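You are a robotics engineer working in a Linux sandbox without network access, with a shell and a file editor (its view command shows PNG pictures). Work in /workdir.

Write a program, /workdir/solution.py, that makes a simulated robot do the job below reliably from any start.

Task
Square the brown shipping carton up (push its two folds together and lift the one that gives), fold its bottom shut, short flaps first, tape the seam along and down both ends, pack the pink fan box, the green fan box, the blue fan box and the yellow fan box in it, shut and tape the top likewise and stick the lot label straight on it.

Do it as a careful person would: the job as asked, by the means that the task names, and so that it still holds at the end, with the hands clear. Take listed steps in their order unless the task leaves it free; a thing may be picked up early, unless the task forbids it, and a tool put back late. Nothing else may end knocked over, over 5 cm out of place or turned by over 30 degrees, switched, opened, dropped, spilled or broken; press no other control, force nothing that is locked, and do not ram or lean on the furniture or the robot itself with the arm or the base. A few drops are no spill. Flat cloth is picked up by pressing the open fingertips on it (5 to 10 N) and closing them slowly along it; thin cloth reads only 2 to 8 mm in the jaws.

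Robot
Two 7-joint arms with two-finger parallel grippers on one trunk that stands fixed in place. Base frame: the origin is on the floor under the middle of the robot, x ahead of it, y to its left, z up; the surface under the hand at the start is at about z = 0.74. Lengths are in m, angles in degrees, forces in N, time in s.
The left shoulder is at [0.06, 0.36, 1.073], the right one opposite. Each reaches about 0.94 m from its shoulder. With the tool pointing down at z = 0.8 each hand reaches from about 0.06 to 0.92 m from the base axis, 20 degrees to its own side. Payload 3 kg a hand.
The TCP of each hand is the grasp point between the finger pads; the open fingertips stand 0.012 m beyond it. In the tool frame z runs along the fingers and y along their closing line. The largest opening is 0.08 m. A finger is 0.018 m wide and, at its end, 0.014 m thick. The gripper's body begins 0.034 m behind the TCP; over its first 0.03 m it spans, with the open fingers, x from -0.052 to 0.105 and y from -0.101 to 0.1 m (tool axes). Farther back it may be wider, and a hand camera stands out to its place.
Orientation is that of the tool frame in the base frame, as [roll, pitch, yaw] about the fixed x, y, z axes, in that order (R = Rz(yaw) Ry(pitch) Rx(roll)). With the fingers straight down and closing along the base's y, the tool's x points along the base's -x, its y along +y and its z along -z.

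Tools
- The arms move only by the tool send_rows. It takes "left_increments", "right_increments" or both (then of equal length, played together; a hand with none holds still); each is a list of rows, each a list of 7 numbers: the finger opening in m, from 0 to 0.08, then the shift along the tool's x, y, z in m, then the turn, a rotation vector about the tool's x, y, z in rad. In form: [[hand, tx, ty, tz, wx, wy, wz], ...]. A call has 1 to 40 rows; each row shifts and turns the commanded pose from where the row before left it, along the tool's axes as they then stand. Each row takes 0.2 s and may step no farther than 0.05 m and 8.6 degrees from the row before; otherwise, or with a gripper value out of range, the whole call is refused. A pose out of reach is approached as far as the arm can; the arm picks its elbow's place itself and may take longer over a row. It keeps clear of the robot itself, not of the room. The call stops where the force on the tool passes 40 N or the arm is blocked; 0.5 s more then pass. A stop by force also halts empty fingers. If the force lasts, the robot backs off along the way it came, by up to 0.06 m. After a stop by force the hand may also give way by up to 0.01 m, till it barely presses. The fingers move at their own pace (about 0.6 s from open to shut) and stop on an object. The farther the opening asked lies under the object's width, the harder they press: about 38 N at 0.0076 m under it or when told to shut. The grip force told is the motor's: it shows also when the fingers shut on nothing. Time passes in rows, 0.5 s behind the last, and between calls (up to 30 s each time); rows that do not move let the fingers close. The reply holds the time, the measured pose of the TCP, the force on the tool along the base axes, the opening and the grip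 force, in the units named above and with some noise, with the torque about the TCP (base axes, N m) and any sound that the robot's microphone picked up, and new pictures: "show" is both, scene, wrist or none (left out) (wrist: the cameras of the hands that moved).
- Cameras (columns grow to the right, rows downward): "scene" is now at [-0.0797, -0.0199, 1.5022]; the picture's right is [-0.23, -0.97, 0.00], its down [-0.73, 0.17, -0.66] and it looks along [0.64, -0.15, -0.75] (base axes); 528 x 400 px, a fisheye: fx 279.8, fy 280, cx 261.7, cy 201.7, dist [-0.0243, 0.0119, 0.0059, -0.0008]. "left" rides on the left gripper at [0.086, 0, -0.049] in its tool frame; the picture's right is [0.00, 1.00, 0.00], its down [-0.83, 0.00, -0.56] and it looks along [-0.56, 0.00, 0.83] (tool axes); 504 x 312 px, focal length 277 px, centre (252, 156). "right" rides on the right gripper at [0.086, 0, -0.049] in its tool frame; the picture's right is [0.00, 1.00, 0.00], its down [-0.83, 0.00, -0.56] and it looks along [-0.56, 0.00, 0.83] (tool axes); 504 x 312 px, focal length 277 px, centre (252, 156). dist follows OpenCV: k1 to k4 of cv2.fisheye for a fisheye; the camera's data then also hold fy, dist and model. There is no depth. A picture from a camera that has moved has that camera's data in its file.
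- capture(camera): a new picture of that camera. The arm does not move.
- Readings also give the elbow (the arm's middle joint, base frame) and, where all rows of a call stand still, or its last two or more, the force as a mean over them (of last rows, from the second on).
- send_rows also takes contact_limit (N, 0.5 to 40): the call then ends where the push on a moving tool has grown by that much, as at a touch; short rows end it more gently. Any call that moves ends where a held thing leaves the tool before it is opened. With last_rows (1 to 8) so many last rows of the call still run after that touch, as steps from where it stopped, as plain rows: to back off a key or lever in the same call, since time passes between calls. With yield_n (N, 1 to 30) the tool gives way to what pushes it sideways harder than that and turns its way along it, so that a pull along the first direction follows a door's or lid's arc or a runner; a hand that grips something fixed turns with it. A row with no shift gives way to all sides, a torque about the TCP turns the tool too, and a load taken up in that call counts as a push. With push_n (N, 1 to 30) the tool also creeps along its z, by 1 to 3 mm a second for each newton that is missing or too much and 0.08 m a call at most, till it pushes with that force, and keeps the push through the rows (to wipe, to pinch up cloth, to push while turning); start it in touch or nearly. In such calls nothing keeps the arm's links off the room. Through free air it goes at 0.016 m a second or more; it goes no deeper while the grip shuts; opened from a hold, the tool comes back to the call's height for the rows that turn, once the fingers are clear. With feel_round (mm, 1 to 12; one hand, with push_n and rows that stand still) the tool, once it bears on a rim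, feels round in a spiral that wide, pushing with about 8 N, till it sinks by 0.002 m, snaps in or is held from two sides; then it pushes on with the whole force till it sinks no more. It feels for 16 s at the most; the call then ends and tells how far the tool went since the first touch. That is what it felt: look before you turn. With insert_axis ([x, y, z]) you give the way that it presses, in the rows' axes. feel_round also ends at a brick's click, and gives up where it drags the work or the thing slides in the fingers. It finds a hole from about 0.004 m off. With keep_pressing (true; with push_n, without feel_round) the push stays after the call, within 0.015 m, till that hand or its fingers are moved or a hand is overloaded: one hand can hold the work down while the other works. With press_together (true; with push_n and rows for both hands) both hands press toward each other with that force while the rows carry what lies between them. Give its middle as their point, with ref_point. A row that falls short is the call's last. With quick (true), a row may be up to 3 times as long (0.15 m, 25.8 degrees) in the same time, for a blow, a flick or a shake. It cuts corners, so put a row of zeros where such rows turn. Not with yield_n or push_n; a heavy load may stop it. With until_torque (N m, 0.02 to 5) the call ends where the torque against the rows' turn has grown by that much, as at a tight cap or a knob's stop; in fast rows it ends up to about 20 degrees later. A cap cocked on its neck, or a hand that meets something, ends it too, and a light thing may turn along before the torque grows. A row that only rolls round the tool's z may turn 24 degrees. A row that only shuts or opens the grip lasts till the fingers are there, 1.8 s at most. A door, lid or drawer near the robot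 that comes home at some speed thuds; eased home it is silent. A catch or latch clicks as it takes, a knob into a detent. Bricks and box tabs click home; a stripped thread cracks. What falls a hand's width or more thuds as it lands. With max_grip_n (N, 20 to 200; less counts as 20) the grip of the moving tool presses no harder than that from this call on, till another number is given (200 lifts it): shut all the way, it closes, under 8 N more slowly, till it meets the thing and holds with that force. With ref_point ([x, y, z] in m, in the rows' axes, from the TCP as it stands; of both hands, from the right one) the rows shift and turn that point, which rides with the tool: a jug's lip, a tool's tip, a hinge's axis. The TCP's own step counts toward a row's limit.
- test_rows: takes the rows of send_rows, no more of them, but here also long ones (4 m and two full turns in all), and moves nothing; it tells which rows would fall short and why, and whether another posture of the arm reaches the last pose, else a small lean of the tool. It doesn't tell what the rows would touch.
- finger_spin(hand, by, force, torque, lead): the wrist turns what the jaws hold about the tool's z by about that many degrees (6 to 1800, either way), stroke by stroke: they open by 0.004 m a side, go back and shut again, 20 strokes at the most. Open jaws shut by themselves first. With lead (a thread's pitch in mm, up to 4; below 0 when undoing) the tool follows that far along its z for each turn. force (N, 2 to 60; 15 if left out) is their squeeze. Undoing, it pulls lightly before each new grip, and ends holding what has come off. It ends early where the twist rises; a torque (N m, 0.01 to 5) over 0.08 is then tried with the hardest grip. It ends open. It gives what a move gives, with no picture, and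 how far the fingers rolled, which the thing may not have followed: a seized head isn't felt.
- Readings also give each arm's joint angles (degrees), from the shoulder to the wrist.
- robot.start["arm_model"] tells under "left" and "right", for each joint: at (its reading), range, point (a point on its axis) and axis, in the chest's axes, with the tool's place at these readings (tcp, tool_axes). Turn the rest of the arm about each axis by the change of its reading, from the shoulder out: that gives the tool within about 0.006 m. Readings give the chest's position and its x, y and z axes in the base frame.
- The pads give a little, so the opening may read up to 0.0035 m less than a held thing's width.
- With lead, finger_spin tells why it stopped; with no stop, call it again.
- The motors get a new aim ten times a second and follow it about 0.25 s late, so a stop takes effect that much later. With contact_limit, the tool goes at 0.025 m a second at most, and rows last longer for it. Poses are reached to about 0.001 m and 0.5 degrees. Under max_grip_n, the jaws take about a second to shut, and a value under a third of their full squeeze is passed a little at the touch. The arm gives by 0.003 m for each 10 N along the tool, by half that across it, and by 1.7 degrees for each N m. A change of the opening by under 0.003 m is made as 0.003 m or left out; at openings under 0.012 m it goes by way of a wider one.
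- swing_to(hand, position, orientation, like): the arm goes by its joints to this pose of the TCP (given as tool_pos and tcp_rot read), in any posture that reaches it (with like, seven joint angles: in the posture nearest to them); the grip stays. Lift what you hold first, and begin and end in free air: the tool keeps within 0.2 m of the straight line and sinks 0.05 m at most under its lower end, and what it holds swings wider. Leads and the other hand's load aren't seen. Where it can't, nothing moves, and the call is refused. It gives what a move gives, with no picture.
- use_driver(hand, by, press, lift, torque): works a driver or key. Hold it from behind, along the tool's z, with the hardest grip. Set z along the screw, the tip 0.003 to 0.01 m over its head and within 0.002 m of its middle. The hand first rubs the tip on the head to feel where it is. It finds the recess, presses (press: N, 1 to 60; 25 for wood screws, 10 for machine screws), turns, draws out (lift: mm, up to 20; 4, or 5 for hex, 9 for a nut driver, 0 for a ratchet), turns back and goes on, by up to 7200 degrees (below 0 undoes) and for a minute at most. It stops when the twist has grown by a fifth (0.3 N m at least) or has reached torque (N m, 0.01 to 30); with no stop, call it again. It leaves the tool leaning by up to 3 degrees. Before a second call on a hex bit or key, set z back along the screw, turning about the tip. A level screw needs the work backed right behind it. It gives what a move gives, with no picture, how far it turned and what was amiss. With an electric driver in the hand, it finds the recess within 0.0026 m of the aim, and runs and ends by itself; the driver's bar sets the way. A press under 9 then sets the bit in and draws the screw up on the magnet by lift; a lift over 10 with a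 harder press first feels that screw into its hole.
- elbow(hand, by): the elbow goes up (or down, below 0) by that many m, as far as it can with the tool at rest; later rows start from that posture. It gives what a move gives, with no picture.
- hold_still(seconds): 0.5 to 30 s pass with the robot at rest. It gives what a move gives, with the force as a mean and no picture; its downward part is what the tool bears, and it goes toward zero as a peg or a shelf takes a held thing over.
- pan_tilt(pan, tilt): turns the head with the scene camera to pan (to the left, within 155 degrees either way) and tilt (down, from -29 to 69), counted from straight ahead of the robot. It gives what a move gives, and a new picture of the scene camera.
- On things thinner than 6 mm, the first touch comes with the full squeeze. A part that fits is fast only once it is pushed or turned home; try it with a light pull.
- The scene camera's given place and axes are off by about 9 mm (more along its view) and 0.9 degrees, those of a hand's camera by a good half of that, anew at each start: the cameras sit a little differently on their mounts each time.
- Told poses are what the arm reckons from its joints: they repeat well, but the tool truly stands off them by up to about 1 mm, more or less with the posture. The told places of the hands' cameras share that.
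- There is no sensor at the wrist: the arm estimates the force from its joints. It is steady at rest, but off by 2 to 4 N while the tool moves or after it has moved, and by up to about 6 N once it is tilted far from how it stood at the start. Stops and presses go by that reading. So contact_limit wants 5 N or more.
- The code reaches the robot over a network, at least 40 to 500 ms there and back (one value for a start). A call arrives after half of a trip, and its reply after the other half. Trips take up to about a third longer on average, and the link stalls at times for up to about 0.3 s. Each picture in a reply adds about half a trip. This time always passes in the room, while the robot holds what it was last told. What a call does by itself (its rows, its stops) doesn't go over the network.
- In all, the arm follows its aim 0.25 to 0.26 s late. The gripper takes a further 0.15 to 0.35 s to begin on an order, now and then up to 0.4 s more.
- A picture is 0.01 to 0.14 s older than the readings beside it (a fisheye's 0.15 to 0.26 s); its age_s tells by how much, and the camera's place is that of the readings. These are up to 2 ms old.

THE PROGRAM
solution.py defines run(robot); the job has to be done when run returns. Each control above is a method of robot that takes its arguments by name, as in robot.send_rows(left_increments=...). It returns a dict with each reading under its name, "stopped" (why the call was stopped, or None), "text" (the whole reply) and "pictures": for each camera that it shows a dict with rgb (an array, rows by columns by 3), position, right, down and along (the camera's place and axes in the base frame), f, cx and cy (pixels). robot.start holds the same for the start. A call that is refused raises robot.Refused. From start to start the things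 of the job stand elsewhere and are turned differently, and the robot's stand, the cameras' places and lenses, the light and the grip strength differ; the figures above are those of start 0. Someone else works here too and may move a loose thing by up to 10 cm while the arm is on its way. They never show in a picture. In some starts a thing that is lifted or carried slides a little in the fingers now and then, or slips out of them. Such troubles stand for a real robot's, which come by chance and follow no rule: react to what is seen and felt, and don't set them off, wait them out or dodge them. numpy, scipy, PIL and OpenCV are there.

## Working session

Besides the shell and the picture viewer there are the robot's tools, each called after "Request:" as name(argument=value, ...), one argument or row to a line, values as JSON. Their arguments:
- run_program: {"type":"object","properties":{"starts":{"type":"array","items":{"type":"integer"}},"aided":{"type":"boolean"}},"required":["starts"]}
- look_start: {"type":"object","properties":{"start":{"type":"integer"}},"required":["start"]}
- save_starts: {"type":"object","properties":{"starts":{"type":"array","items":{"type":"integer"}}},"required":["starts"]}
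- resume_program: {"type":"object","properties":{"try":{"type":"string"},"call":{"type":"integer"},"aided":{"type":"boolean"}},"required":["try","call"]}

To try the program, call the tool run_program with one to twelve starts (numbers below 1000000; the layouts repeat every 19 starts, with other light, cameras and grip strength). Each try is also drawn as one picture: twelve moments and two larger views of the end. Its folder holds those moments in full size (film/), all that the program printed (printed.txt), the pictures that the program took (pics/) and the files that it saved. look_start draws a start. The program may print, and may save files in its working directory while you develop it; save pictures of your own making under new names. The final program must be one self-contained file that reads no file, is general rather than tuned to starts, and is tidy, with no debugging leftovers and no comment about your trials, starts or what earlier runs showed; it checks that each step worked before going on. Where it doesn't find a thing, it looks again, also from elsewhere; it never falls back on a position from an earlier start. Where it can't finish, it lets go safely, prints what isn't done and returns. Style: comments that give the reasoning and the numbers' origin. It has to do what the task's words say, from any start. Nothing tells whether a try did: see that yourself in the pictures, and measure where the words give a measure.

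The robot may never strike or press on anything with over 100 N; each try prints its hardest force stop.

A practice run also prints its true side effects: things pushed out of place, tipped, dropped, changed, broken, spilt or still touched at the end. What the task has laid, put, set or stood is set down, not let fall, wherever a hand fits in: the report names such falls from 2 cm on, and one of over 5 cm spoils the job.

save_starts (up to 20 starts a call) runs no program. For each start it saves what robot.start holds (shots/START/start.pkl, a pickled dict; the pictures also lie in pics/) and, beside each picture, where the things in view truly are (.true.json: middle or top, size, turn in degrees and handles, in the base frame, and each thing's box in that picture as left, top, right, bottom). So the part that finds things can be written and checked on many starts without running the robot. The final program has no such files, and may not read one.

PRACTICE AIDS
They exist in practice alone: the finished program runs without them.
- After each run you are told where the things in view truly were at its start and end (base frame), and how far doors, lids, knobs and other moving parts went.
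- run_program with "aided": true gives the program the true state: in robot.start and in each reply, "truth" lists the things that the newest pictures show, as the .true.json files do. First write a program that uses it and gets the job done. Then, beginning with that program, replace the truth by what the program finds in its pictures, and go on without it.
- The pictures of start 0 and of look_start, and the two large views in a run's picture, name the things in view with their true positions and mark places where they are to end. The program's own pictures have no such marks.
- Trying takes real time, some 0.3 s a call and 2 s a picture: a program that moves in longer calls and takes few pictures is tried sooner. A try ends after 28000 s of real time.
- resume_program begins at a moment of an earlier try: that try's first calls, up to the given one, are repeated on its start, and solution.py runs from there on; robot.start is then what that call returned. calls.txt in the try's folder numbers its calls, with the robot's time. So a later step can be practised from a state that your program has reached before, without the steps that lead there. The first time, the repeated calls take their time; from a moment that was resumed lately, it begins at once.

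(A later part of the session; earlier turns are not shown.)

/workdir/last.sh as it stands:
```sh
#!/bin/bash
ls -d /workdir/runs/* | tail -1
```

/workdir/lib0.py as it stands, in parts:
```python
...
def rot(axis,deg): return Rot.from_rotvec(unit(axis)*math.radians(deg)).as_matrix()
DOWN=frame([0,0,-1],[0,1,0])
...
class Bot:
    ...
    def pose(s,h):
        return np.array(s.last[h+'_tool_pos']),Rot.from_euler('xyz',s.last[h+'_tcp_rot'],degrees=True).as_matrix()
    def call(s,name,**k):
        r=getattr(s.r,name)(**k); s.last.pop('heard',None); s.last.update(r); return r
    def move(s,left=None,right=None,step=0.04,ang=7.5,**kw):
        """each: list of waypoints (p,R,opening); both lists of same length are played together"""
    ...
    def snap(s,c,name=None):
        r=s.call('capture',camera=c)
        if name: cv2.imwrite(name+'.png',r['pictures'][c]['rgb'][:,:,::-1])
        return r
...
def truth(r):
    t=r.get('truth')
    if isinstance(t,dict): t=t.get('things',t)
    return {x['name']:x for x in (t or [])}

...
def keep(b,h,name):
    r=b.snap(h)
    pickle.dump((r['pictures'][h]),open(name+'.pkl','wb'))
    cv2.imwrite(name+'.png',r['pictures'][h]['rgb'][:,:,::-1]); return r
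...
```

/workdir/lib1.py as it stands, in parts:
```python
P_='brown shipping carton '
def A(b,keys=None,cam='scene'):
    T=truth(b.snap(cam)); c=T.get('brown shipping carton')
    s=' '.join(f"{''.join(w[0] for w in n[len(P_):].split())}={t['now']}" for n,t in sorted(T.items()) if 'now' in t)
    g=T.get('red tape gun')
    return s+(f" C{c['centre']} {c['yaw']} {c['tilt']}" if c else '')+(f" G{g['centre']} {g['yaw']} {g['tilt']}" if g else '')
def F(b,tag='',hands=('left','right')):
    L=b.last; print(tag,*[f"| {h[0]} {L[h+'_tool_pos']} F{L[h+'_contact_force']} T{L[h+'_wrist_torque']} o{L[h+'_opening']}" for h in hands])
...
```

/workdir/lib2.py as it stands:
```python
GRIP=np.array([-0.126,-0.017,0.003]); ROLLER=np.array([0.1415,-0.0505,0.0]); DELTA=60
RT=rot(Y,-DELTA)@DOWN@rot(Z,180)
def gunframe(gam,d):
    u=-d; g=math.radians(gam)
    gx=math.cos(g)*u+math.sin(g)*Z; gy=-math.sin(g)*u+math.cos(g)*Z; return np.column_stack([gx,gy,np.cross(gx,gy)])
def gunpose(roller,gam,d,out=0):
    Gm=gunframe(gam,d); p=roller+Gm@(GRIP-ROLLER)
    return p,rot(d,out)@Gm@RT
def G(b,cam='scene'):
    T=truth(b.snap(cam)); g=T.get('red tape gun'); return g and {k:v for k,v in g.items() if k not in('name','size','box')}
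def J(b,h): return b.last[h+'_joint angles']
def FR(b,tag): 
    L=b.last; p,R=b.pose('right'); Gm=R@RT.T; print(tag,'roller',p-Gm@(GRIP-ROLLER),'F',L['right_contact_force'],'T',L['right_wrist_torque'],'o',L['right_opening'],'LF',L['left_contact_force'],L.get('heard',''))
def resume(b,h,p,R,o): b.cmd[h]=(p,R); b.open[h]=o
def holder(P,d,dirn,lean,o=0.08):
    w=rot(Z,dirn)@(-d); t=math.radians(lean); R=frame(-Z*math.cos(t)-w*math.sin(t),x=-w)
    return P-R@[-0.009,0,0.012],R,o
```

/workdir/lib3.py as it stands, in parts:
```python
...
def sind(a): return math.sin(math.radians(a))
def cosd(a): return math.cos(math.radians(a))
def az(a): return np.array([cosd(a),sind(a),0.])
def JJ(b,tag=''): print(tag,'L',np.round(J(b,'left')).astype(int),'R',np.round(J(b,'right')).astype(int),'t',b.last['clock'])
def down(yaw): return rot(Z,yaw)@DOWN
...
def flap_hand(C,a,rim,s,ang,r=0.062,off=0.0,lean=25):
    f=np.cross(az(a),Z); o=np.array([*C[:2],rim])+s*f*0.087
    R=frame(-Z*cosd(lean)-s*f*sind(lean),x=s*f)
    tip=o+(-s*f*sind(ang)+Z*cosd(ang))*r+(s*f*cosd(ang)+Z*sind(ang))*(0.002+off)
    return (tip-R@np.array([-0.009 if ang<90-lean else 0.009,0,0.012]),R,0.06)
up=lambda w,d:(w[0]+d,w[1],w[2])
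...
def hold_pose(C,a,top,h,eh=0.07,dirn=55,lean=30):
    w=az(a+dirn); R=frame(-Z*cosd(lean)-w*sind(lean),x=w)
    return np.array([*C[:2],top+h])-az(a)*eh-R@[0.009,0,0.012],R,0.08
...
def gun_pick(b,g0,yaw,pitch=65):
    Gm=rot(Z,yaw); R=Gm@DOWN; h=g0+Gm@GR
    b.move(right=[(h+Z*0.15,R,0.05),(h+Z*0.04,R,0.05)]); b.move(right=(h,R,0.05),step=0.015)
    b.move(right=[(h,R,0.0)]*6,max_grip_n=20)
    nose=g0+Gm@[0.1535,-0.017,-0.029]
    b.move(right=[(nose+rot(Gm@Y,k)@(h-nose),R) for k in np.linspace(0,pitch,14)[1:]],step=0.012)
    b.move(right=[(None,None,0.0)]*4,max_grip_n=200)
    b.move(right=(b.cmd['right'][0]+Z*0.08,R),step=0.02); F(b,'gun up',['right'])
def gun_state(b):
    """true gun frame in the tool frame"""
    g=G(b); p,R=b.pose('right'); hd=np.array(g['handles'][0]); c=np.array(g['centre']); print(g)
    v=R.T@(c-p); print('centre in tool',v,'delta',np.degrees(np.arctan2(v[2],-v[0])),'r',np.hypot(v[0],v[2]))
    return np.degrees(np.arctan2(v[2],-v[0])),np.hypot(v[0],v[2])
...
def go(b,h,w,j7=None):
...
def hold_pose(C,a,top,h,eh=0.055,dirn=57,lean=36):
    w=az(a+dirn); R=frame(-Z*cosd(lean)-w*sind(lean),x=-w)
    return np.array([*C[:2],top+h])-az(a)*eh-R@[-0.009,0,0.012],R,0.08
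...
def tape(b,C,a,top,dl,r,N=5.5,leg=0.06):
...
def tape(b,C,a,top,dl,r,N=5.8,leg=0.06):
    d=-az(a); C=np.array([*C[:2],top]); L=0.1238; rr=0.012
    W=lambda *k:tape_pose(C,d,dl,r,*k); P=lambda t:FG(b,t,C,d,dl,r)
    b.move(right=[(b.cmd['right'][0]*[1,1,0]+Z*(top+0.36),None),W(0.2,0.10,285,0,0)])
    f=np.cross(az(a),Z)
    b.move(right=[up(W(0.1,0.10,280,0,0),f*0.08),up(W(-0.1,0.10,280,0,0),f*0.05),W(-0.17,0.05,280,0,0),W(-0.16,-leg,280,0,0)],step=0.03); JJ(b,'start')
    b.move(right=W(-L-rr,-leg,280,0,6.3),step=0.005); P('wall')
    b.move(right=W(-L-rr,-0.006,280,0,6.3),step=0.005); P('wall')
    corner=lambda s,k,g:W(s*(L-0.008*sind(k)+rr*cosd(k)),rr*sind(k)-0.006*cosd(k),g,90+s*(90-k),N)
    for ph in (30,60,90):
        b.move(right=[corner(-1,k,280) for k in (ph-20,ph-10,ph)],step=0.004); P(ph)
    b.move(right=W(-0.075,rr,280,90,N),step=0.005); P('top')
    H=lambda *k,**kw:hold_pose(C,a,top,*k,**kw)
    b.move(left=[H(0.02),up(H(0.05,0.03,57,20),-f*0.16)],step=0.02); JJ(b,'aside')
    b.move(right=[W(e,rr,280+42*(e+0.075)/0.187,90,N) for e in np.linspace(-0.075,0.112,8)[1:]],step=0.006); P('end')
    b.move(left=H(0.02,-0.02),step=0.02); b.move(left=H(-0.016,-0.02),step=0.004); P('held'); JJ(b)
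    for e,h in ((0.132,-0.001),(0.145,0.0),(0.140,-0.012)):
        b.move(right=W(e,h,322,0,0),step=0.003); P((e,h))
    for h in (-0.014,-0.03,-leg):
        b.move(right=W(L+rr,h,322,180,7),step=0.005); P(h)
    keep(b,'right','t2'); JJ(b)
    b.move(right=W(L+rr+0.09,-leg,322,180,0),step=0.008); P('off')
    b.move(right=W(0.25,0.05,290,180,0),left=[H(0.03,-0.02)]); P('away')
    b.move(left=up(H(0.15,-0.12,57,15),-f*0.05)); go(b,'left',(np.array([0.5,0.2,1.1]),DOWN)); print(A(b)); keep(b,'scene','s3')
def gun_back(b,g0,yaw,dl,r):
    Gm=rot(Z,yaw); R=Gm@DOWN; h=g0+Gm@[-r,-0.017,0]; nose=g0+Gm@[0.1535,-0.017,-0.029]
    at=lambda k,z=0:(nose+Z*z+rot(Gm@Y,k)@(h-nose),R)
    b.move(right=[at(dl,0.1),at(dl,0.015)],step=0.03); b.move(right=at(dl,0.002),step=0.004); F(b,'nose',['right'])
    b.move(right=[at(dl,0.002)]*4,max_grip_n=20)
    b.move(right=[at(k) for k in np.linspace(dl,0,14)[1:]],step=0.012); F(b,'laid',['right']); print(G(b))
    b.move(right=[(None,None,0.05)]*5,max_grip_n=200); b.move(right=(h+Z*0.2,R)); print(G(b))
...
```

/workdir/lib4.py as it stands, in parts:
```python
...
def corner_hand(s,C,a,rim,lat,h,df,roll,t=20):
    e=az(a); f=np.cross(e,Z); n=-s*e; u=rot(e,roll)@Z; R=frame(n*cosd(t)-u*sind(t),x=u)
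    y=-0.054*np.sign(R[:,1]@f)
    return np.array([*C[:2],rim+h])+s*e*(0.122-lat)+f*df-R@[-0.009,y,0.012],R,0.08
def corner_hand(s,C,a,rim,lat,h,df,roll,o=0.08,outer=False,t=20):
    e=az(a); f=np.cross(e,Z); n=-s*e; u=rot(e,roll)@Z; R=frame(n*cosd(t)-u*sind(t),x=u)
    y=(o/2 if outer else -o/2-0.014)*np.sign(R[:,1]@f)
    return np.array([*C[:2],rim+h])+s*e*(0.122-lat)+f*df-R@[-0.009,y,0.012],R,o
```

```bash
cd /workdir && grep -h -E "^(84|82|90|deep|125) " runs/0{1,2,3}*/printed.txt | cut -c1-200 | tail -22; grep -l "front bottom" runs/*/printed.txt | head -3; grep -h -A1 "^84 " runs/034*/printed.txt
```

```text
90 t 58.8 | l [0.53, 0.229, 1.0042] [179.8, 0.1, 90.0] F[0.2, 0.1, -2.9] o0.04 g0.1 | r [0.531, -0.2321, 0.9157] [-179.7, -34.9, -90.4] F[0.8, -3.1, 3.9] o0.0398 g0.2
90 t 83.1 | l [0.53, 0.229, 1.0042] [179.9, 0.1, 90.0] F[-1.0, -0.2, -1.8] o0.04 g0.1 | r [0.5306, -0.233, 0.9183] [-179.9, -34.9, -90.2] F[0.3, -1.0, -0.8] o0.04 g0.3
90 t 38.3 | l [0.5294, 0.2266, 1.0069] [-180.0, 0.0, 180.0] F[-1.3, 1.2, -3.2] o0.04 g0.1 | r [0.5307, -0.3375, 0.9133] [180.0, -30.0, -89.8] F[-0.9, -1.5, 4.6] o0.04 g0.1
125 t 139.0 | l [0.5514, 0.2011, 1.1494] [-179.7, -17.0, -90.2] F[-0.9, 1.4, -1.2] o0.04 g0.1 | r [0.5409, -0.2384, 0.9395] [178.9, -1.6, -179.3] F[0.5, 0.5, 4.6] o0.0 g1.0
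90 | l [0.5676, -0.0484, 0.9384] F[-1.6, -2.2, 4.0] T[-0.19, -0.13, 0.1] o0.0801 | r [0.5659, -0.2761, 0.9383] F[0.5, 2.0, 3.2] T[0.35, 0.13, 0.0] o0.0801
125 | l [0.5672, -0.0476, 0.9059] F[-0.1, 1.9, 3.3] T[-0.38, -0.01, -0.04] o0.0801 | r [0.5661, -0.2768, 0.9059] F[-0.2, -0.8, 3.5] T[0.31, -0.24, 0.13] o0.0801
82 | l [0.4422, -0.1668, 0.9939] F[-3.9, 2.3, -0.3] T[-0.06, -0.11, 0.08] o0.0599 | r [0.6328, -0.1673, 1.0001] F[5.6, -1.3, -1.0] T[0.25, 0.18, -0.07] o0.0599
90 | l [0.5676, -0.0489, 0.9389] F[0.6, -0.4, 5.4] T[-0.39, -0.01, 0.13] o0.0801 | r [0.5657, -0.2777, 0.9376] F[0.7, 1.9, 3.2] T[0.42, 0.16, -0.01] o0.0801
82 | l [0.4997, -0.163, 0.9521] F[-7.6, 6.2, 5.4] T[-0.34, -0.05, 0.0] o0.0602 | r [0.5794, -0.1641, 0.9531] F[7.3, -0.6, 4.7] T[0.12, 0.21, -0.02] o0.0599
90 | l [0.5849, -0.1052, 0.9535] F[-3.7, 1.4, 27.7] T[-1.58, 0.57, -0.02] o0.0801 | r [0.5088, -0.3158, 0.9507] F[4.9, 4.5, 33.2] T[1.98, -0.74, -0.08] o0.0801
deep | l [0.5885, -0.1054, 0.9547] F[2.8, 5.0, 6.5] T[-0.38, 0.0, 0.29] o0.0795 | r [0.51, -0.3168, 0.9518] F[-2.5, -2.1, 8.5] T[0.84, -0.06, 0.14] o0.0795
84 | l [0.4181, -0.1517, 1.0191] F[-0.5, 7.4, 4.3] T[-0.15, 0.01, -0.03] o0.0602 | r [0.6433, -0.2445, 1.0095] F[5.1, -1.8, 10.3] T[0.42, -0.03, -0.17] o0.0596
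90 | l [0.5843, -0.1037, 0.9391] F[-2.1, -1.0, 4.8] T[-0.16, 0.0, 0.07] o0.0801 | r [0.507, -0.3168, 0.9391] F[1.2, 1.6, 3.3] T[0.31, 0.14, -0.08] o0.0798
deep | l [0.5916, -0.0822, 0.8971] F[-2.5, -3.4, -0.2] T[-0.23, -0.12, -0.13] o0.0801 | r [0.4983, -0.3383, 0.8971] F[1.7, 4.7, -0.9] T[0.2, 0.16, 0.05] o0.0801
84 | l [0.4835, -0.189, 0.9521] F[-6.7, 3.3, 4.7] T[-0.23, 0.01, 0.23] o0.0599 | r [0.558, -0.2148, 0.9513] F[5.1, -2.1, 4.6] T[0.06, 0.04, 0.02] o0.0594
90 roller e,lat,h [-0.124   0.0014  0.0101] F [-0.9  0.4 -5.1] T 0.14 o 0.0221 LF [1.1, 1.8, 21.2] 
90 roller e,lat,h [-0.1248  0.0009  0.0071] F [-0.6  2.  -6.1] T 0.04 o 0.0221 LF [0.8, 2.4, 6.5] 
90 roller e,lat,h [-0.1192  0.0014  0.009 ] F [-2.5  0.5 -2.2] T 0.39 o 0.0221 LF [-0.2, 3.5, 17.8] 
90 roller e,lat,h [-0.1191  0.0013  0.009 ] F [-3.1  0.5 -2.7] T 0.31 o 0.0221 LF [-0.3, 3.4, 17.7] 
90 roller e,lat,h [-0.1192  0.0014  0.009 ] F [-2.5  0.5 -2.2] T 0.39 o 0.0221 LF [-0.2, 3.5, 17.8] 
runs/003_start1/printed.txt
runs/018_start4/printed.txt
84 | l [0.4835, -0.189, 0.9521] F[-6.7, 3.3, 4.7] T[-0.23, 0.01, 0.23] o0.0599 | r [0.558, -0.2148, 0.9513] F[5.1, -2.1, 4.6] T[0.06, 0.04, 0.02] o0.0594
bbf=80.5 btf=0.8 bw=90.1 fbf=79.1 ftf=1.6 ltf=0.0 lw=89.9 rbf=90.9 rtf=-0.0 rw=89.9 C[0.44, -0.172, 0.876] -110.0 90
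```

```bash
cd /workdir && cat $(./last.sh)/calls.txt | tail -26 | head -14; cat > e20.py <<'EOF'
def run(robot):
    b=Bot(robot)
    C=np.array([0.521,-0.205,0]); a=71; e=az(a); f=np.cross(e,Z)
    H=lambda s,*k:corner_hand(s,C,a,0.841,*k)
    def both(L,**k): return b.move(left=[H(1,*q) for q in L],right=[H(-1,*q) for q in L],**k)
    def log(tag,q):
        T=truth(b.snap('scene')); L=b.last; M=np.array([e,f,Z])
        print(tag,[T[P_+n]['now'] for n in('front top flap','left top flap','right top flap') if P_+n in T],T[P_[:-1]]['centre'][0],*[(h[0],M@L[h+'_contact_force'],M@(b.pose(h)[0]-H(s,*q)[0])*1000,L[h+'_opening'],L[h+'_finger_force']) for s,h in((1,'left'),(-1,'right'))])
    np.set_printoptions(precision=1)
    b.move(left=(b.cmd['left'][0]+e*0.15+Z*0.05,None))
    for s,h in((1,'left'),(-1,'right')): go(b,h,H(s,-0.08,0.2,0.035,-35),-70)
    both([(-0.03,0.1,0.035,-35),(-0.015,0.05,0.035,-35)]); log('free',(-0.015,0.05,0.035,-35))
    both([(0.0,0.05,0.035,-35),(0.02,0.045,0.035,-35),(0.024,0.03,0.035,-35),(0.024,0.01,0.035,-35),(0.024,-0.008,0.035,-35)],step=0.005)
    for o in np.arange(0.08,0.019,-0.005):
        q=(0.024,-0.008,0.035,-35,o); both([q]*2); log(round(o,3),q)
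EOF
cat lib0.py lib1.py lib2.py lib3.py lib4.py e20.py > solution.py
```

```text
223 531.8 s capture
224 532.4 s capture
225 534.7 s send_rows
226 536.4 s send_rows
227 539.3 s swing_to
228 542.3 s swing_to
229 544.4 s send_rows
230 544.9 s capture
231 549.1 s send_rows
232 549.5 s capture
233 551.8 s send_rows
234 552.2 s capture
235 555.1 s send_rows
236 555.5 s capture
```

Request:
resume_program(
  try="045_start4",
  call=225,
  aided=true,
)

```text
start 4: the program ran to its end; ended at 578 s after 32 calls; force stops 0; side effects: pk carton left top is still touched; pk carton right top is still touched; pk carton front top is still touched; picture: runs/049_start4/film.png
truly, at the start (base frame, m): brown shipping carton middle [0.545, -0.085, 0.742], turned -90.0 degrees; pink fan box middle [0.51, 0.115, 0.759], turned 0.0 degrees; brown shipping carton inside top [0.5, -0.085, 0.828], turned -90.0 degrees; green fan box middle [0.643, 0.307, 0.759], turned 76.0 degrees; blue fan box middle [0.512, 0.334, 0.759], turned 163.0 degrees; yellow fan box middle [0.744, 0.33, 0.759], turned -110.0 degrees; lot label middle [0.695, 0.13, 0.815], turned -90.0 degrees; brown shipping carton left wall middle [0.545, -0.05, 0.749], turned to 2.0 degrees (shut 90.0, open 0.0); brown shipping carton left bottom flap middle [0.455, -0.05, 0.749], turned to 0.0 degrees (shut 90.0, open 0.0); brown shipping carton front bottom flap middle [0.451, -0.085, 0.742], turned to 0.0 degrees (shut 90.0, open 0.0); brown shipping carton left top flap middle [0.635, -0.05, 0.749], turned to 0.0 degrees (shut 90.0, open 0.0); brown shipping carton back wall middle [0.545, -0.255, 0.752], turned to 178.0 degrees (shut 90.0, open 0.0); brown shipping carton front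 top flap middle [0.639, -0.085, 0.742], turned to 0.0 degrees (shut 90.0, open 0.0); brown shipping carton back bottom flap middle [0.451, -0.255, 0.752], turned to 0.0 degrees (shut 90.0, open 0.0); brown shipping carton back top flap middle [0.639, -0.255, 0.752], turned to 0.0 degrees (shut 90.0, open 0.0); label feeder middle [0.721, 0.13, 0.777], turned -90.0 degrees
truly, at the end (base frame, m): brown shipping carton middle [0.602, -0.233, 0.792], turned -109.0 degrees; pink fan box middle [0.505, -0.302, 0.766], turned -20.0 degrees; brown shipping carton inside top [0.52, -0.205, 0.748], turned -109.0 degrees; green fan box middle [0.567, -0.119, 0.766], turned 162.0 degrees; blue fan box middle [0.518, -0.252, 0.766], turned 159.0 degrees; yellow fan box middle [0.545, -0.178, 0.766], turned 161.0 degrees; lot label middle [0.695, 0.13, 0.815], turned -90.0 degrees; brown shipping carton left top flap middle [0.546, -0.129, 0.836], turned to 93.5 degrees (shut 90.0, open 0.0); brown shipping carton right top flap middle [0.495, -0.278, 0.835], turned to 95.1 degrees (shut 90.0, open 0.0); brown shipping carton right wall middle [0.48, -0.319, 0.792], turned to 90.7 degrees (shut 90.0, open 0.0); brown shipping carton left wall middle [0.561, -0.089, 0.792], turned to 90.7 degrees (shut 90.0, open 0.0); brown shipping carton front top flap middle [0.568, -0.222, 0.867], turned to 55.7 degrees (shut 90.0, open 0.0); brown shipping carton left bottom flap middle [0.546, -0.129, 0.745], turned to 89.8 degrees (shut 90.0, open 0.0); brown shipping carton right bottom flap middle [0.495, -0.278, 0.745], turned to 89.8 degrees (shut 90.0, open 0.0); brown shipping carton front bottom flap middle [0.561, -0.219, 0.742], turned to 90.1 degrees (shut 90.0, open 0.0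); brown shipping carton back top flap middle [0.44, -0.174, 0.886], turned to 0.8 degrees (shut 90.0, open 0.0)
truly, parts that move: brown shipping carton left wall turns from 90 (shut) to 0 (open) degrees: 2 at the start, 2 to 90.7 on the way, 90.7 at the end; brown shipping carton left bottom flap turns from 90 (shut) to 0 (open) degrees: 0 at the start, 0 to 89.9 on the way, 89.8 at the end; brown shipping carton front bottom flap turns from 90 (shut) to 0 (open) degrees: 0 at the start, 0 to 90.2 on the way, 90.1 at the end; brown shipping carton left top flap turns from 90 (shut) to 0 (open) degrees: 0 at the start, 0 to 93.6 on the way, 93.5 at the end; brown shipping carton back wall turns from 90 (shut) to 0 (open) degrees: 178 at the start, 89.3 to 178 on the way, 89.3 at the end; brown shipping carton front top flap turns from 90 (shut) to 0 (open) degrees: 0 at the start, 0 to 55.7 on the way, 55.7 at the end; brown shipping carton back bottom flap turns from 90 (shut) to 0 (open) degrees: 0 at the start, 0 to 90.2 on the way, 90.2 at the end; brown shipping carton back top flap turns from 90 (shut) to 0 (open) degrees: 0 at the start, 0 to 0.8 on the way, 0.8 at the end
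0  90  80 -70] [-28 -10  -3 143  77  79  12] err [-0.4  0.1 -0.1] [ 0.1  0.1 -0.1] 
free [0.8, 0.0, -0.9] 0.603 ('l', array([ 1.3, -0.1, -3.4]), array([-0.9,  0.5, -0.3]), 0.0801, 0.1) ('r', array([-2.6, -0.1, -0.8]), array([-0.1,  0.1, -0.1]), 0.0801, 0.1)
0.08 [0.8, 92.4, 93.4] 0.603 ('l', array([-4.2,  0.3,  7.4]), array([-5.9,  0.2,  5.3]), 0.0795, 0.0) ('r', array([ 5.9,  1. , 12.5]), array([4.5, 0.5, 4.2]), 0.079, 0.0)
0.075 [0.8, 92.9, 94.6] 0.603 ('l', array([-4.7,  3.1,  8.3]), array([-5.1,  0.3,  5.4]), 0.0748, 0.0) ('r', array([ 4.7,  2.5, 12.1]), array([4. , 0.9, 4.3]), 0.0742, 0.1)
0.07 [0.8, 93.2, 95.0] 0.603 ('l', array([-3.3,  2.2,  7.6]), array([-4.7,  0.8,  5. ]), 0.0689, 0.0) ('r', array([ 4.6,  2.3, 11.1]), array([3.8, 1.3, 4.1]), 0.0692, 0.0)
0.065 [1.8, 93.4, 95.0] 0.603 ('l', array([-2.5,  5.4,  6.2]), array([-4.5,  1. ,  5.3]), 0.0644, 0.1) ('r', array([ 3.7,  2.7, 12.2]), array([3.2, 1.6, 4.1]), 0.0641, 0.0)
0.06 [5.2, 93.6, 95.3] 0.603 ('l', array([-2.1,  4.4,  4.5]), array([-3.8,  1.6,  5.3]), 0.0599, 0.0) ('r', array([ 3.5,  2.9, 11.5]), array([3.1, 1.5, 4.3]), 0.0591, 0.1)
0.055 [9.3, 93.2, 95.5] 0.603 ('l', array([-0. ,  5.2,  6. ]), array([-3.9,  1.9,  5.7]), 0.0549, 0.3) ('r', array([ 4.2,  3.5, 11.9]), array([3. , 2.2, 4.2]), 0.0538, 0.0)
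0.05 [13.9, 93.4, 95.4] 0.603 ('l', array([-2.4,  6.8,  6.1]), array([-3.8,  2.2,  5.3]), 0.0498, 0.5) ('r', array([ 3.7,  4.3, 12.1]), array([2.7, 2.3, 4.4]), 0.0493, 0.1)
0.045 [18.8, 93.2, 95.5] 0.603 ('l', array([-1.3,  7.5,  7.6]), array([-3.7,  2.7,  5.6]), 0.0448, 0.0) ('r', array([ 3.1,  5.9, 11.3]), array([2.7, 2.5, 4.5]), 0.0445, 0.1)
0.04 [23.6, 91.4, 95.3] 0.603 ('l', array([-1.2,  6.9,  8.7]), array([-3.5,  2.9,  6.3]), 0.0398, 0.1) ('r', array([ 3.2,  6.6, 11.9]), array([2.5, 2.8, 4.8]), 0.0398, 0.2)
0.035 [29.8, 92.0, 95.5] 0.603 ('l', array([-2.1,  8.2,  7.8]), array([-3. ,  2.9,  6.2]), 0.0347, 0.0) ('r', array([ 3.5,  5.8, 11.5]), array([2.4, 3.1, 4.5]), 0.0347, 0.0)
0.03 [36.0, 91.5, 95.2] 0.603 ('l', array([-1.6, 10.6,  6.2]), array([-2.7,  2.9,  6.6]), 0.0294, 0.1) ('r', array([ 3.7,  5.7, 13. ]), array([2.3, 3.3, 4.6]), 0.0297, 1.1)
0.025 [45.4, 91.1, 95.5] 0.603 ('l', array([0.7, 9.8, 7.1]), array([-2.8,  3.3,  6.7]), 0.0244, 0.0) ('r', array([ 3.3,  7.2, 12.7]), array([2.2, 3.9, 4.8]), 0.0252, 2.8)
0.02 [55.7, 93.5, 95.1] 0.602 ('l', array([0.6, 9.2, 6.7]), array([-2.6,  3. ,  5.7]), 0.0207, 1.1) ('r', array([ 2.9,  8.6, 12. ]), array([2.1, 4.1, 4.9]), 0.0202, 0.0)
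```

```bash
cd /workdir && cat > e21.py <<'EOF'
def run(robot):
    b=Bot(robot)
    C=np.array([0.521,-0.205,0]); a=71; e=az(a); f=np.cross(e,Z)
    H=lambda s,*k:corner_hand(s,C,a,0.841,*k)
    def both(L,**k): return b.move(left=[H(1,*q) for q in L],right=[H(-1,*q) for q in L],**k)
    def log(tag):
        T=truth(b.snap('scene')); L=b.last; M=np.array([e,f,Z])
        print(tag,[T[P_+n]['now'] if P_+n in T else None for n in('front top flap','back top flap','left top flap','right top flap')],T[P_[:-1]]['centre'],T[P_[:-1]]['yaw'],T[P_[:-1]]['tilt'],*[M@L[h+'_contact_force'] for h in('left','right')],L['left_opening'])
    np.set_printoptions(precision=1)
    b.move(left=(b.cmd['left'][0]+e*0.15+Z*0.05,None))
    fi=0.023; hi=-0.008
    for s,h in((1,'left'),(-1,'right')): go(b,h,H(s,-0.08,0.2,fi,-25),-70)
    both([(-0.03,0.1,fi,-25),(-0.015,0.05,fi,-25)]); log('free')
    both([(0.0,0.05,fi,-25),(0.02,0.045,fi,-25),(0.024,0.03,fi,-25),(0.024,0.01,fi,-25),(0.024,hi,fi,-25)],step=0.005); log('short')
    both([(0.024,hi,fi,-25-18*min(1,t*2),0.08-0.064*t) for t in np.linspace(0,1,17)[1:]]); log('pinch')
    f0,h0=fi+0.030*cosd(43),hi+0.030*sind(43)
    both([(0.024,h0,f0,-43+36*min(1,t*1.6),0.016+0.048*t,True) for t in np.linspace(0,1,13)[1:]]); log('open')
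    both([(0.024,0.004,f0-0.003,-7,0.064,True)],step=0.003); log('85'); JJ(b)
    b.call('hold_still',seconds=6)
    both([(0.024,0.03,0.055,-7,0.064,True),(0.0,0.08,0.06,-7,0.064,True),(-0.05,0.15,0.05,-7,0.064,True),(-0.08,0.22,0.05,-7,0.064,True)],step=0.01); log('free')
    at=lambda s,*k:flap_hand(C,a,0.843,s,*k)
    go(b,'right',up(at(1,30,0.062,0.02),Z*0.1-e*0.1))
    b.move(right=[up(at(1,30,0.062,0.02),Z*0.1),at(1,35,0.062,0.0)])
    b.move(right=[at(1,*k) for k in [(50,),(60,),(66,0.05),(75,0.05),(85,0.05),(90,0.05,-0.006)]],step=0.008); log('anchor')
    go(b,'left',up(at(-1,0,0.062,0.03),Z*0.1+e*0.1))
    b.move(left=[up(at(-1,0,0.062,0.02),Z*0.1),at(-1,0,0.062,0.02)])
    b.move(left=[at(-1,k) for k in range(0,31,10)],step=0.008); log('30')
    b.move(left=[at(-1,*k) for k in [(40,),(50,),(60,),(66,0.047),(75,0.047),(86,0.047)]],step=0.008); log('86')
    b.call('hold_still',seconds=10)
    b.move(left=up(at(-1,84,0.047),Z*0.1-f*0.03),right=up(at(1,84,0.047),Z*0.1+f*0.03),step=0.015); log('end')
    b.move(right=(b.cmd['right'][0]-e*0.2+Z*0.05,None)); go(b,'right',(np.array([0.5,-0.52,1.1]),down(10)))
EOF
cat lib0.py lib1.py lib2.py lib3.py lib4.py e21.py > solution.py
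```

```text
(no output)
```

Request:
resume_program(
  try="045_start4",
  call=225,
  aided=true,
)

```text
start 4: the program crashed; ended at 555 s after 8 calls; force stops 0; side effects: pk carton right top is still touched; pk carton front top is still touched; picture: runs/050_start4/film.png
truly, at the start (base frame, m): brown shipping carton middle [0.545, -0.085, 0.742], turned -90.0 degrees; pink fan box middle [0.51, 0.115, 0.759], turned 0.0 degrees; brown shipping carton inside top [0.5, -0.085, 0.828], turned -90.0 degrees; green fan box middle [0.643, 0.307, 0.759], turned 76.0 degrees; blue fan box middle [0.512, 0.334, 0.759], turned 163.0 degrees; yellow fan box middle [0.744, 0.33, 0.759], turned -110.0 degrees; lot label middle [0.695, 0.13, 0.815], turned -90.0 degrees; brown shipping carton left wall middle [0.545, -0.05, 0.749], turned to 2.0 degrees (shut 90.0, open 0.0); brown shipping carton left bottom flap middle [0.455, -0.05, 0.749], turned to 0.0 degrees (shut 90.0, open 0.0); brown shipping carton front bottom flap middle [0.451, -0.085, 0.742], turned to 0.0 degrees (shut 90.0, open 0.0); brown shipping carton left top flap middle [0.635, -0.05, 0.749], turned to 0.0 degrees (shut 90.0, open 0.0); brown shipping carton back wall middle [0.545, -0.255, 0.752], turned to 178.0 degrees (shut 90.0, open 0.0); brown shipping carton front top flap middle [0.639, -0.085, 0.742], turned to 0.0 degrees (shut 90.0, open 0.0); brown shipping carton back bottom flap middle [0.451, -0.255, 0.752], turned to 0.0 degrees (shut 90.0, open 0.0); brown shipping carton back top flap middle [0.639, -0.255, 0.752], turned to 0.0 degrees (shut 90.0, open 0.0); label feeder middle [0.721, 0.13, 0.777], turned -90.0 degrees
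truly, at the end (base frame, m): brown shipping carton middle [0.603, -0.234, 0.792], turned -109.0 degrees; pink fan box middle [0.506, -0.302, 0.766], turned -20.0 degrees; brown shipping carton inside top [0.521, -0.205, 0.748], turned -109.0 degrees; green fan box middle [0.568, -0.119, 0.766], turned 162.0 degrees; blue fan box middle [0.519, -0.252, 0.766], turned 159.0 degrees; yellow fan box middle [0.546, -0.179, 0.766], turned 161.0 degrees; lot label middle [0.695, 0.13, 0.815], turned -90.0 degrees; brown shipping carton left top flap middle [0.547, -0.13, 0.841], turned to 88.0 degrees (shut 90.0, open 0.0); brown shipping carton right top flap middle [0.496, -0.279, 0.84], turned to 88.9 degrees (shut 90.0, open 0.0); brown shipping carton right wall middle [0.481, -0.319, 0.792], turned to 90.7 degrees (shut 90.0, open 0.0); brown shipping carton left wall middle [0.562, -0.089, 0.792], turned to 90.7 degrees (shut 90.0, open 0.0); brown shipping carton front top flap middle [0.566, -0.221, 0.861], turned to 65.7 degrees (shut 90.0, open 0.0); brown shipping carton right bottom flap middle [0.496, -0.279, 0.746], turned to 89.9 degrees (shut 90.0, open 0.0); brown shipping carton left bottom flap middle [0.547, -0.13, 0.746], turned to 89.9 degrees (shut 90.0, open 0.0); brown shipping carton back top flap middle [0.441, -0.175, 0.886], turned to 0.8 degrees (shut 90.0, open 0.0); brown shipping carton front bottom flap middle [0.562, -0.22, 0.742], turned to 90.1 degrees (shut 90.0, open 0.0)
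truly, parts that move: brown shipping carton left wall turns from 90 (shut) to 0 (open) degrees: 2 at the start, 2 to 90.7 on the way, 90.7 at the end; brown shipping carton left bottom flap turns from 90 (shut) to 0 (open) degrees: 0 at the start, 0 to 89.9 on the way, 89.9 at the end; brown shipping carton front bottom flap turns from 90 (shut) to 0 (open) degrees: 0 at the start, 0 to 90.2 on the way, 90.1 at the end; brown shipping carton left top flap turns from 90 (shut) to 0 (open) degrees: 0 at the start, 0 to 94.5 on the way, 88 at the end; brown shipping carton back wall turns from 90 (shut) to 0 (open) degrees: 178 at the start, 89.3 to 178 on the way, 89.3 at the end; brown shipping carton front top flap turns from 90 (shut) to 0 (open) degrees: 0 at the start, 0 to 65.7 on the way, 65.7 at the end; brown shipping carton back bottom flap turns from 90 (shut) to 0 (open) degrees: 0 at the start, 0 to 90.2 on the way, 90.2 at the end; brown shipping carton back top flap turns from 90 (shut) to 0 (open) degrees: 0 at the start, 0 to 0.8 on the way, 0.8 at the end
go left [ 18  30   0 120  90  80 -70] [ 35  28 -20  96  86  79  33] err [0.3 0.3 0.3] [-0.  -0.2 -0. ] 
go right [-32  30   0 120  90  80 -70] [-25  -9  -6 142  74  80  22] err [0.  0.  0.8] [ 0.2  0.1 -0.2] 
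free [0.8, 0.8, 0.0, -0.9] [0.603, -0.234, 0.792] -109.0 90 [ 1.6 -0.3 -3.6] [-2.5  0.  -1.1] 0.0801
short [0.8, 0.8, 94.5, 97.1] [0.603, -0.234, 0.792] -109.0 90 [-4.   2.1  6. ] [ 6.1  2.  10. ] 0.0795
STOP stopped in row 16 (left hand): the held thing left the tool; the commanded pose is now the measured one []
Traceback (most recent call last):
  File "solution.py", line 370, in run
    both([(0.024,hi,fi,-25-18*min(1,t*2),0.08-0.064*t) for t in np.linspace(0,1,17)[1:]]); log('pinch')
    ~~~~^^^^^^^^^^^^^^^^^^^^^^^^^^^^^^^^^^^^^^^^^^^^^^^^^^^^^^^^^^^^^^^^^^^^^^^^^^^^^^^^^
  File "solution.py", line 360, in both
    def both(L,**k): return b.move(left=[H(1,*q) for q in L],right=[H(-1,*q) for q in L],**k)
                            ~~~~~~^^^^^^^^^^^^^^^^^^^^^^^^^^^^^^^^^^^^^^^^^^^^^^^^^^^^^^^^^^^
  File "solution.py", line 58, in move
    if not getattr(s,'lax',False): raise RuntimeError('stop')
                                   ^^^^^^^^^^^^^^^^^^^^^^^^^^
RuntimeError: stop
```

```bash
cd /workdir && sed -i 's/0.08-0.064\*t) for t in np.linspace(0,1,17)/0.08-0.06*t) for t in np.linspace(0,1,16)/; s/fi+0.030\*cosd(43),hi+0.030\*sind(43)/fi+0.034*cosd(43),hi+0.034*sind(43)/; s/0.016+0.048\*t,True/0.02+0.044*t,True/' e21.py && cat lib0.py lib1.py lib2.py lib3.py lib4.py e21.py > solution.py
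```

```text
(no output)
```

Request:
resume_program(
  try="045_start4",
  call=225,
  aided=true,
)

```text
start 4: the program ran to its end; ended at 620 s after 31 calls; force stops 0; side effects: none; picture: runs/051_start4/film.png
truly, at the start (base frame, m): brown shipping carton middle [0.545, -0.085, 0.742], turned -90.0 degrees; pink fan box middle [0.51, 0.115, 0.759], turned 0.0 degrees; brown shipping carton inside top [0.5, -0.085, 0.828], turned -90.0 degrees; green fan box middle [0.643, 0.307, 0.759], turned 76.0 degrees; blue fan box middle [0.512, 0.334, 0.759], turned 163.0 degrees; yellow fan box middle [0.744, 0.33, 0.759], turned -110.0 degrees; lot label middle [0.695, 0.13, 0.815], turned -90.0 degrees; brown shipping carton left wall middle [0.545, -0.05, 0.749], turned to 2.0 degrees (shut 90.0, open 0.0); brown shipping carton left bottom flap middle [0.455, -0.05, 0.749], turned to 0.0 degrees (shut 90.0, open 0.0); brown shipping carton front bottom flap middle [0.451, -0.085, 0.742], turned to 0.0 degrees (shut 90.0, open 0.0); brown shipping carton left top flap middle [0.635, -0.05, 0.749], turned to 0.0 degrees (shut 90.0, open 0.0); brown shipping carton back wall middle [0.545, -0.255, 0.752], turned to 178.0 degrees (shut 90.0, open 0.0); brown shipping carton front top flap middle [0.639, -0.085, 0.742], turned to 0.0 degrees (shut 90.0, open 0.0); brown shipping carton back bottom flap middle [0.451, -0.255, 0.752], turned to 0.0 degrees (shut 90.0, open 0.0); brown shipping carton back top flap middle [0.639, -0.255, 0.752], turned to 0.0 degrees (shut 90.0, open 0.0); label feeder middle [0.721, 0.13, 0.777], turned -90.0 degrees
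truly, at the end (base frame, m): brown shipping carton middle [0.594, -0.231, 0.792], turned -110.0 degrees; pink fan box middle [0.497, -0.299, 0.766], turned -20.0 degrees; brown shipping carton inside top [0.513, -0.202, 0.748], turned -110.0 degrees; green fan box middle [0.561, -0.117, 0.766], turned 161.0 degrees; blue fan box middle [0.511, -0.249, 0.766], turned 159.0 degrees; yellow fan box middle [0.538, -0.176, 0.766], turned 160.0 degrees; lot label middle [0.695, 0.13, 0.815], turned -90.0 degrees; brown shipping carton back top flap middle [0.461, -0.181, 0.872], turned to 47.4 degrees (shut 90.0, open 0.0); brown shipping carton front top flap middle [0.562, -0.22, 0.869], turned to 52.3 degrees (shut 90.0, open 0.0); brown shipping carton right top flap middle [0.487, -0.275, 0.841], turned to 88.0 degrees (shut 90.0, open 0.0); brown shipping carton back wall middle [0.431, -0.171, 0.792], turned to 89.3 degrees (shut 90.0, open 0.0); brown shipping carton right wall middle [0.472, -0.316, 0.792], turned to 90.7 degrees (shut 90.0, open 0.0); brown shipping carton left wall middle [0.554, -0.086, 0.792], turned to 90.7 degrees (shut 90.0, open 0.0); brown shipping carton back bottom flap middle [0.472, -0.185, 0.742], turned to 90.0 degrees (shut 90.0, open 0.0); brown shipping carton right bottom flap middle [0.487, -0.275, 0.745], turned to 89.7 degrees (shut 90.0, open 0.0); brown shipping carton left bottom flap middle [0.539, -0.127, 0.745], turned to 89.7 degrees (shut 90.0, open 0.0)
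truly, parts that move: brown shipping carton left wall turns from 90 (shut) to 0 (open) degrees: 2 at the start, 2 to 90.7 on the way, 90.7 at the end; brown shipping carton left bottom flap turns from 90 (shut) to 0 (open) degrees: 0 at the start, 0 to 89.9 on the way, 89.7 at the end; brown shipping carton front bottom flap turns from 90 (shut) to 0 (open) degrees: 0 at the start, 0 to 90.2 on the way, 90 at the end; brown shipping carton left top flap turns from 90 (shut) to 0 (open) degrees: 0 at the start, 0 to 94.5 on the way, 90 at the end; brown shipping carton back wall turns from 90 (shut) to 0 (open) degrees: 178 at the start, 89.3 to 178 on the way, 89.3 at the end; brown shipping carton front top flap turns from 90 (shut) to 0 (open) degrees: 0 at the start, 0 to 90.3 on the way, 52.3 at the end; brown shipping carton back bottom flap turns from 90 (shut) to 0 (open) degrees: 0 at the start, 0 to 90.2 on the way, 90 at the end; brown shipping carton back top flap turns from 90 (shut) to 0 (open) degrees: 0 at the start, 0 to 82.9 on the way, 47.4 at the end
go left [ 18  30   0 120  90  80 -70] [ 35  28 -20  96  86  79  33] err [0.3 0.3 0.3] [-0.  -0.2 -0. ] 
go right [-32  30   0 120  90  80 -70] [-25  -9  -6 142  74  80  22] err [0.  0.  0.8] [ 0.2  0.1 -0.2] 
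free [0.8, 0.8, 0.0, -0.9] [0.603, -0.234, 0.792] -109.0 90 [ 1.6 -0.3 -3.6] [-2.5  0.  -1.1] 0.0801
short [0.8, 0.8, 94.5, 97.1] [0.603, -0.234, 0.792] -109.0 90 [-4.   2.1  6. ] [ 6.1  2.  10. ] 0.0795
pinch [64.1, 0.8, 91.0, 93.2] [0.603, -0.234, 0.792] -109.0 90 [-1.   7.4  9.8] [ 2.7 12.4 17.8] 0.019
open [66.0, 0.8, 88.0, 88.7] [0.594, -0.231, 0.792] -110.0 90 [0.3 5.  1.4] [1.1 4.4 1.7] 0.0638
85 [82.4, 0.8, 89.6, 92.8] [0.594, -0.231, 0.792] -110.0 90 [0.8 0.9 6.9] [ 0.4  5.4 10.7] 0.0638
 L [ 39  44 -11  99  94  72  33] R [-21  18   6 145  89  68  10] t 560.5
free [45.3, 0.8, 86.2, 87.7] [0.594, -0.231, 0.792] -110.0 90 [ 0.7 -2.3 -3. ] [-0.9  0.1 -1.6] 0.0636
go right [   0   15    0  110    0   60 -161] [ -16   12   18  110    5   82 -161] err [-0.2 -0.4 -0.2] [-0.1  0.1  0.1] 
anchor [90.3, 0.8, None, 90.0] [0.594, -0.231, 0.792] -110.0 90 [3.5 0.4 0.1] [-3.7 -1.7 11.5] 0.0636
go left [ 54  15   0 110   0  60  35] [ 55   0  -5 135 -29  27  55] err [-0.5  0.2  0.3] [0.1 0.2 0. ] 
30 [90.3, 35.0, None, 90.0] [0.594, -0.231, 0.792] -110.0 90 [ 4.2 -8.2  3.1] [-1.7 -1.8 13.7] 0.0594
86 [90.3, 82.8, None, 90.0] [0.594, -0.231, 0.792] -110.0 90 [ 2.5 -5.5  6.4] [-1.8 -2.  14. ] 0.0594
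end [52.3, 47.4, None, 88.0] [0.594, -0.231, 0.792] -110.0 90 [ 2.8  0.1 -4.1] [-0.4  0.7 -1.5] 0.0594
go right [-20  15   0 110   0  60 -30] [-22 -15   1 130   0  64 -30] err [-0.3  0.3 -0.1] [0.2 0.1 0.1]
```

```bash
cd /workdir && tail -1 $(./last.sh)/calls.txt; sed -i 's/b.move(right=W(L+rr,h,322,180,7),step=0.005)/b.move(right=W(L+rr,h,322,180,9),step=0.005)/' lib3.py; cat > e22.py <<'EOF'
def run(robot):
    b=Bot(robot)
    C=np.array([0.513,-0.2018,0]); a=70.3; f=np.cross(az(a),Z); top=0.845
    H=lambda h,*k:hold_pose(C,a,top,h,0.055,*k)
    go(b,'left',H(0.16,35,20)); b.move(left=H(0.07,35,20))
    b.move(left=H(-0.008,35,20),step=0.006)
    b.move(left=[H(-0.008,42,25),H(-0.008,50,31),H(-0.008,57,36),H(-0.014,57,36)],ang=3,step=0.003); F(b,'h',['left'])
    g0=np.array([0.585,-0.515,0.769])
    gun_pick(b,g0,10); dl,r=gun_state(b)
    tape(b,C,a,top,dl,r)
    dl,r=gun_state(b)
    gun_back(b,g0,10,dl,r)
    b.move(right=([0.5,-0.5,1.1],DOWN)); print(A(b))
    b.move(left=(C+az(a)*0.25+Z*0.98,rot(az(a-90),-20)@down(a-180+30))); keep(b,'left','lw'); go(b,'left',(np.array([0.5,0.2,1.1]),DOWN))
    b.move(right=(C-az(a)*0.25+Z*0.98,rot(az(a-90),20)@down(a-30))); keep(b,'right','rw'); go(b,'right',(np.array([0.5,-0.5,1.1]),DOWN))
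EOF
cat lib0.py lib1.py lib2.py lib3.py lib4.py e22.py > solution.py
```

```text
256 619.7 s swing_to
```

Request:
resume_program(
  try="051_start4",
  call=256,
  aided=true,
)

```text
start 4: the program ran to its end; ended at 767 s after 54 calls; force stops 0; side effects: none; picture: runs/052_start4/film.png
truly, at the start (base frame, m): brown shipping carton middle [0.545, -0.085, 0.742], turned -90.0 degrees; pink fan box middle [0.51, 0.115, 0.759], turned 0.0 degrees; brown shipping carton inside top [0.5, -0.085, 0.828], turned -90.0 degrees; green fan box middle [0.643, 0.307, 0.759], turned 76.0 degrees; blue fan box middle [0.512, 0.334, 0.759], turned 163.0 degrees; yellow fan box middle [0.744, 0.33, 0.759], turned -110.0 degrees; lot label middle [0.695, 0.13, 0.815], turned -90.0 degrees; brown shipping carton left wall middle [0.545, -0.05, 0.749], turned to 2.0 degrees (shut 90.0, open 0.0); brown shipping carton left bottom flap middle [0.455, -0.05, 0.749], turned to 0.0 degrees (shut 90.0, open 0.0); brown shipping carton front bottom flap middle [0.451, -0.085, 0.742], turned to 0.0 degrees (shut 90.0, open 0.0); brown shipping carton left top flap middle [0.635, -0.05, 0.749], turned to 0.0 degrees (shut 90.0, open 0.0); brown shipping carton back wall middle [0.545, -0.255, 0.752], turned to 178.0 degrees (shut 90.0, open 0.0); brown shipping carton front top flap middle [0.639, -0.085, 0.742], turned to 0.0 degrees (shut 90.0, open 0.0); brown shipping carton back bottom flap middle [0.451, -0.255, 0.752], turned to 0.0 degrees (shut 90.0, open 0.0); brown shipping carton back top flap middle [0.639, -0.255, 0.752], turned to 0.0 degrees (shut 90.0, open 0.0); label feeder middle [0.721, 0.13, 0.777], turned -90.0 degrees
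truly, at the end (base frame, m): brown shipping carton middle [0.594, -0.231, 0.792], turned -110.0 degrees; lot label middle [0.695, 0.13, 0.815], turned -90.0 degrees; brown shipping carton right top flap middle [0.487, -0.275, 0.839], turned to 90.0 degrees (shut 90.0, open 0.0); red tape gun middle [0.584, -0.515, 0.769], turned 10.0 degrees; brown shipping carton right wall middle [0.472, -0.316, 0.792], turned to 90.6 degrees (shut 90.0, open 0.0); brown shipping carton front top flap middle [0.554, -0.217, 0.843], turned to 90.3 degrees (shut 90.0, open 0.0); label feeder middle [0.721, 0.13, 0.777], turned -90.0 degrees; brown shipping carton back top flap middle [0.472, -0.186, 0.843], turned to 90.3 degrees (shut 90.0, open 0.0); brown shipping carton left top flap middle [0.539, -0.127, 0.839], turned to 90.0 degrees (shut 90.0, open 0.0); brown shipping carton left wall middle [0.554, -0.086, 0.792], turned to 90.6 degrees (shut 90.0, open 0.0)
truly, parts that move: brown shipping carton left wall turns from 90 (shut) to 0 (open) degrees: 2 at the start, 2 to 90.7 on the way, 90.6 at the end; brown shipping carton left bottom flap turns from 90 (shut) to 0 (open) degrees: 0 at the start, 0 to 89.9 on the way, 89.7 at the end; brown shipping carton front bottom flap turns from 90 (shut) to 0 (open) degrees: 0 at the start, 0 to 90.2 on the way, 90 at the end; brown shipping carton left top flap turns from 90 (shut) to 0 (open) degrees: 0 at the start, 0 to 94.5 on the way, 90 at the end; brown shipping carton back wall turns from 90 (shut) to 0 (open) degrees: 178 at the start, 89.3 to 178 on the way, 89.4 at the end; brown shipping carton front top flap turns from 90 (shut) to 0 (open) degrees: 0 at the start, 0 to 90.3 on the way, 90.3 at the end; brown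 shipping carton back bottom flap turns from 90 (shut) to 0 (open) degrees: 0 at the start, 0 to 90.2 on the way, 90 at the end; brown shipping carton back top flap turns from 90 (shut) to 0 (open) degrees: 0 at the start, 0 to 90.3 on the way, 90.3 at the end
3  128   -9   14 -163] R [  1   0  15 109  21  84  29] t 680.4
end roller e,lat,h [0.1139 0.0022 0.0058] F [-0.   0.4  1.1] T 1.11 o 0.0221 LF [0.9, 4.1, -1.1] rip, rip, rip, rip
held roller e,lat,h [0.1143 0.0019 0.0056] F [ 0.5 -0.1  1. ] T 0.94 o 0.0221 LF [-4.5, 9.1, 25.5] 
 L [  45   38    3  113  -14   -8 -172] R [-22  -2 -19 131  34  98 -43] t 701.3
(0.132, -0.001) roller e,lat,h [ 0.1343  0.002  -0.006 ] F [ 0.5  0.4 -6. ] T -0.37 o 0.0221 LF [-5.1, 10.0, 26.4] 
(0.145, 0.0) roller e,lat,h [ 0.1435  0.0031 -0.001 ] F [ 0.8  0.8 -6. ] T -0.38 o 0.0221 LF [-4.9, 9.7, 25.8] 
(0.14, -0.012) roller e,lat,h [ 0.1384  0.0034 -0.0129] F [ 1.4  0.4 -5. ] T -0.4 o 0.0221 LF [-4.8, 9.2, 26.0] 
-0.014 roller e,lat,h [ 0.126   0.0055 -0.007 ] F [ 4.6  0.6 -5.7] T -1.15 o 0.0227 LF [-4.8, 9.7, 25.8] rip
-0.03 roller e,lat,h [ 0.1254  0.0044 -0.0227] F [ 3.7  0.6 -6.3] T -1.06 o 0.0227 LF [-4.7, 9.2, 25.7] rip
-0.06 roller e,lat,h [ 0.1247  0.0055 -0.0527] F [ 5.3  0.5 -4.3] T -1.35 o 0.0227 LF [-4.8, 9.4, 25.9] rip, snap, rip
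 L [  45   38    3  113  -14   -8 -172] R [-21   1 -18 134  34  90 -45] t 712.6
off roller e,lat,h [ 0.2235  0.0036 -0.0613] F [-0.4  1.4 -5.6] T -0.27 o 0.0227 LF [-4.6, 9.5, 26.0] snap
away roller e,lat,h [0.2479 0.004  0.0488] F [ 0.   0.9 -6.8] T -0.21 o 0.0224 LF [0.3, 3.3, -2.7] 
go left [ 20  15   0 110   0  60  20] [ 19 -15   1 131   0  64  20] err [ 0.1 -0.3  0.3] [ 0.1 -0.  -0. ] 
btf=90.3 ftf=90.3 lw=90.6 rtf=90.0 rw=90.6 C[0.594, -0.231, 0.792] -110.0 90 G[0.429, -0.441, 1.041] 69.0 90
{'centre': [0.429, -0.441, 1.041], 'yaw': 69.0, 'tilt': 90, 'foot_top_z': [0.876, 1.207], 'handles': [[0.413, -0.484, 1.125]]}
centre in tool [-0.049   0.013   0.1244] delta 68.50034950259258 r 0.13371999219624195
nose | r [0.6643, -0.5184, 1.0198] F[0.1, 0.2, -5.0] T[-0.16, 0.19, -0.03] o0.0221
laid | r [0.4598, -0.5547, 0.7707] F[-2.8, 0.0, 7.8] T[0.01, -0.01, 0.04] o0.0221
{'centre': [0.584, -0.515, 0.77], 'yaw': 10.0, 'tilt': 2, 'foot_top_z': [0.736, 0.805], 'handles': [[0.495, -0.549, 0.767]]}
{'centre': [0.584, -0.515, 0.769], 'yaw': 10.0, 'tilt': 0, 'foot_top_z': [0.74, 0.798], 'handles': [[0.495, -0.549, 0.769]]}
btf=90.3 ftf=90.3 lw=90.6 rbf=89.7 rtf=90.0 rw=90.6 C[0.594, -0.231, 0.792] -110.0 90 G[0.584, -0.515, 0.769] 10.0 0
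go left [ 20  15   0 110   0  60  20] [ 19 -15   1 131   0  64  20] err [-0.3  0.1  0.5] [ 0.  -0.1 -0. ] 
go right [-18  15   0 110   0  60 -18] [-17 -16   0 132   0  64 -17] err [-0.5 -0.5 -0.6] [-0.2 -0.2 -0.1]
```

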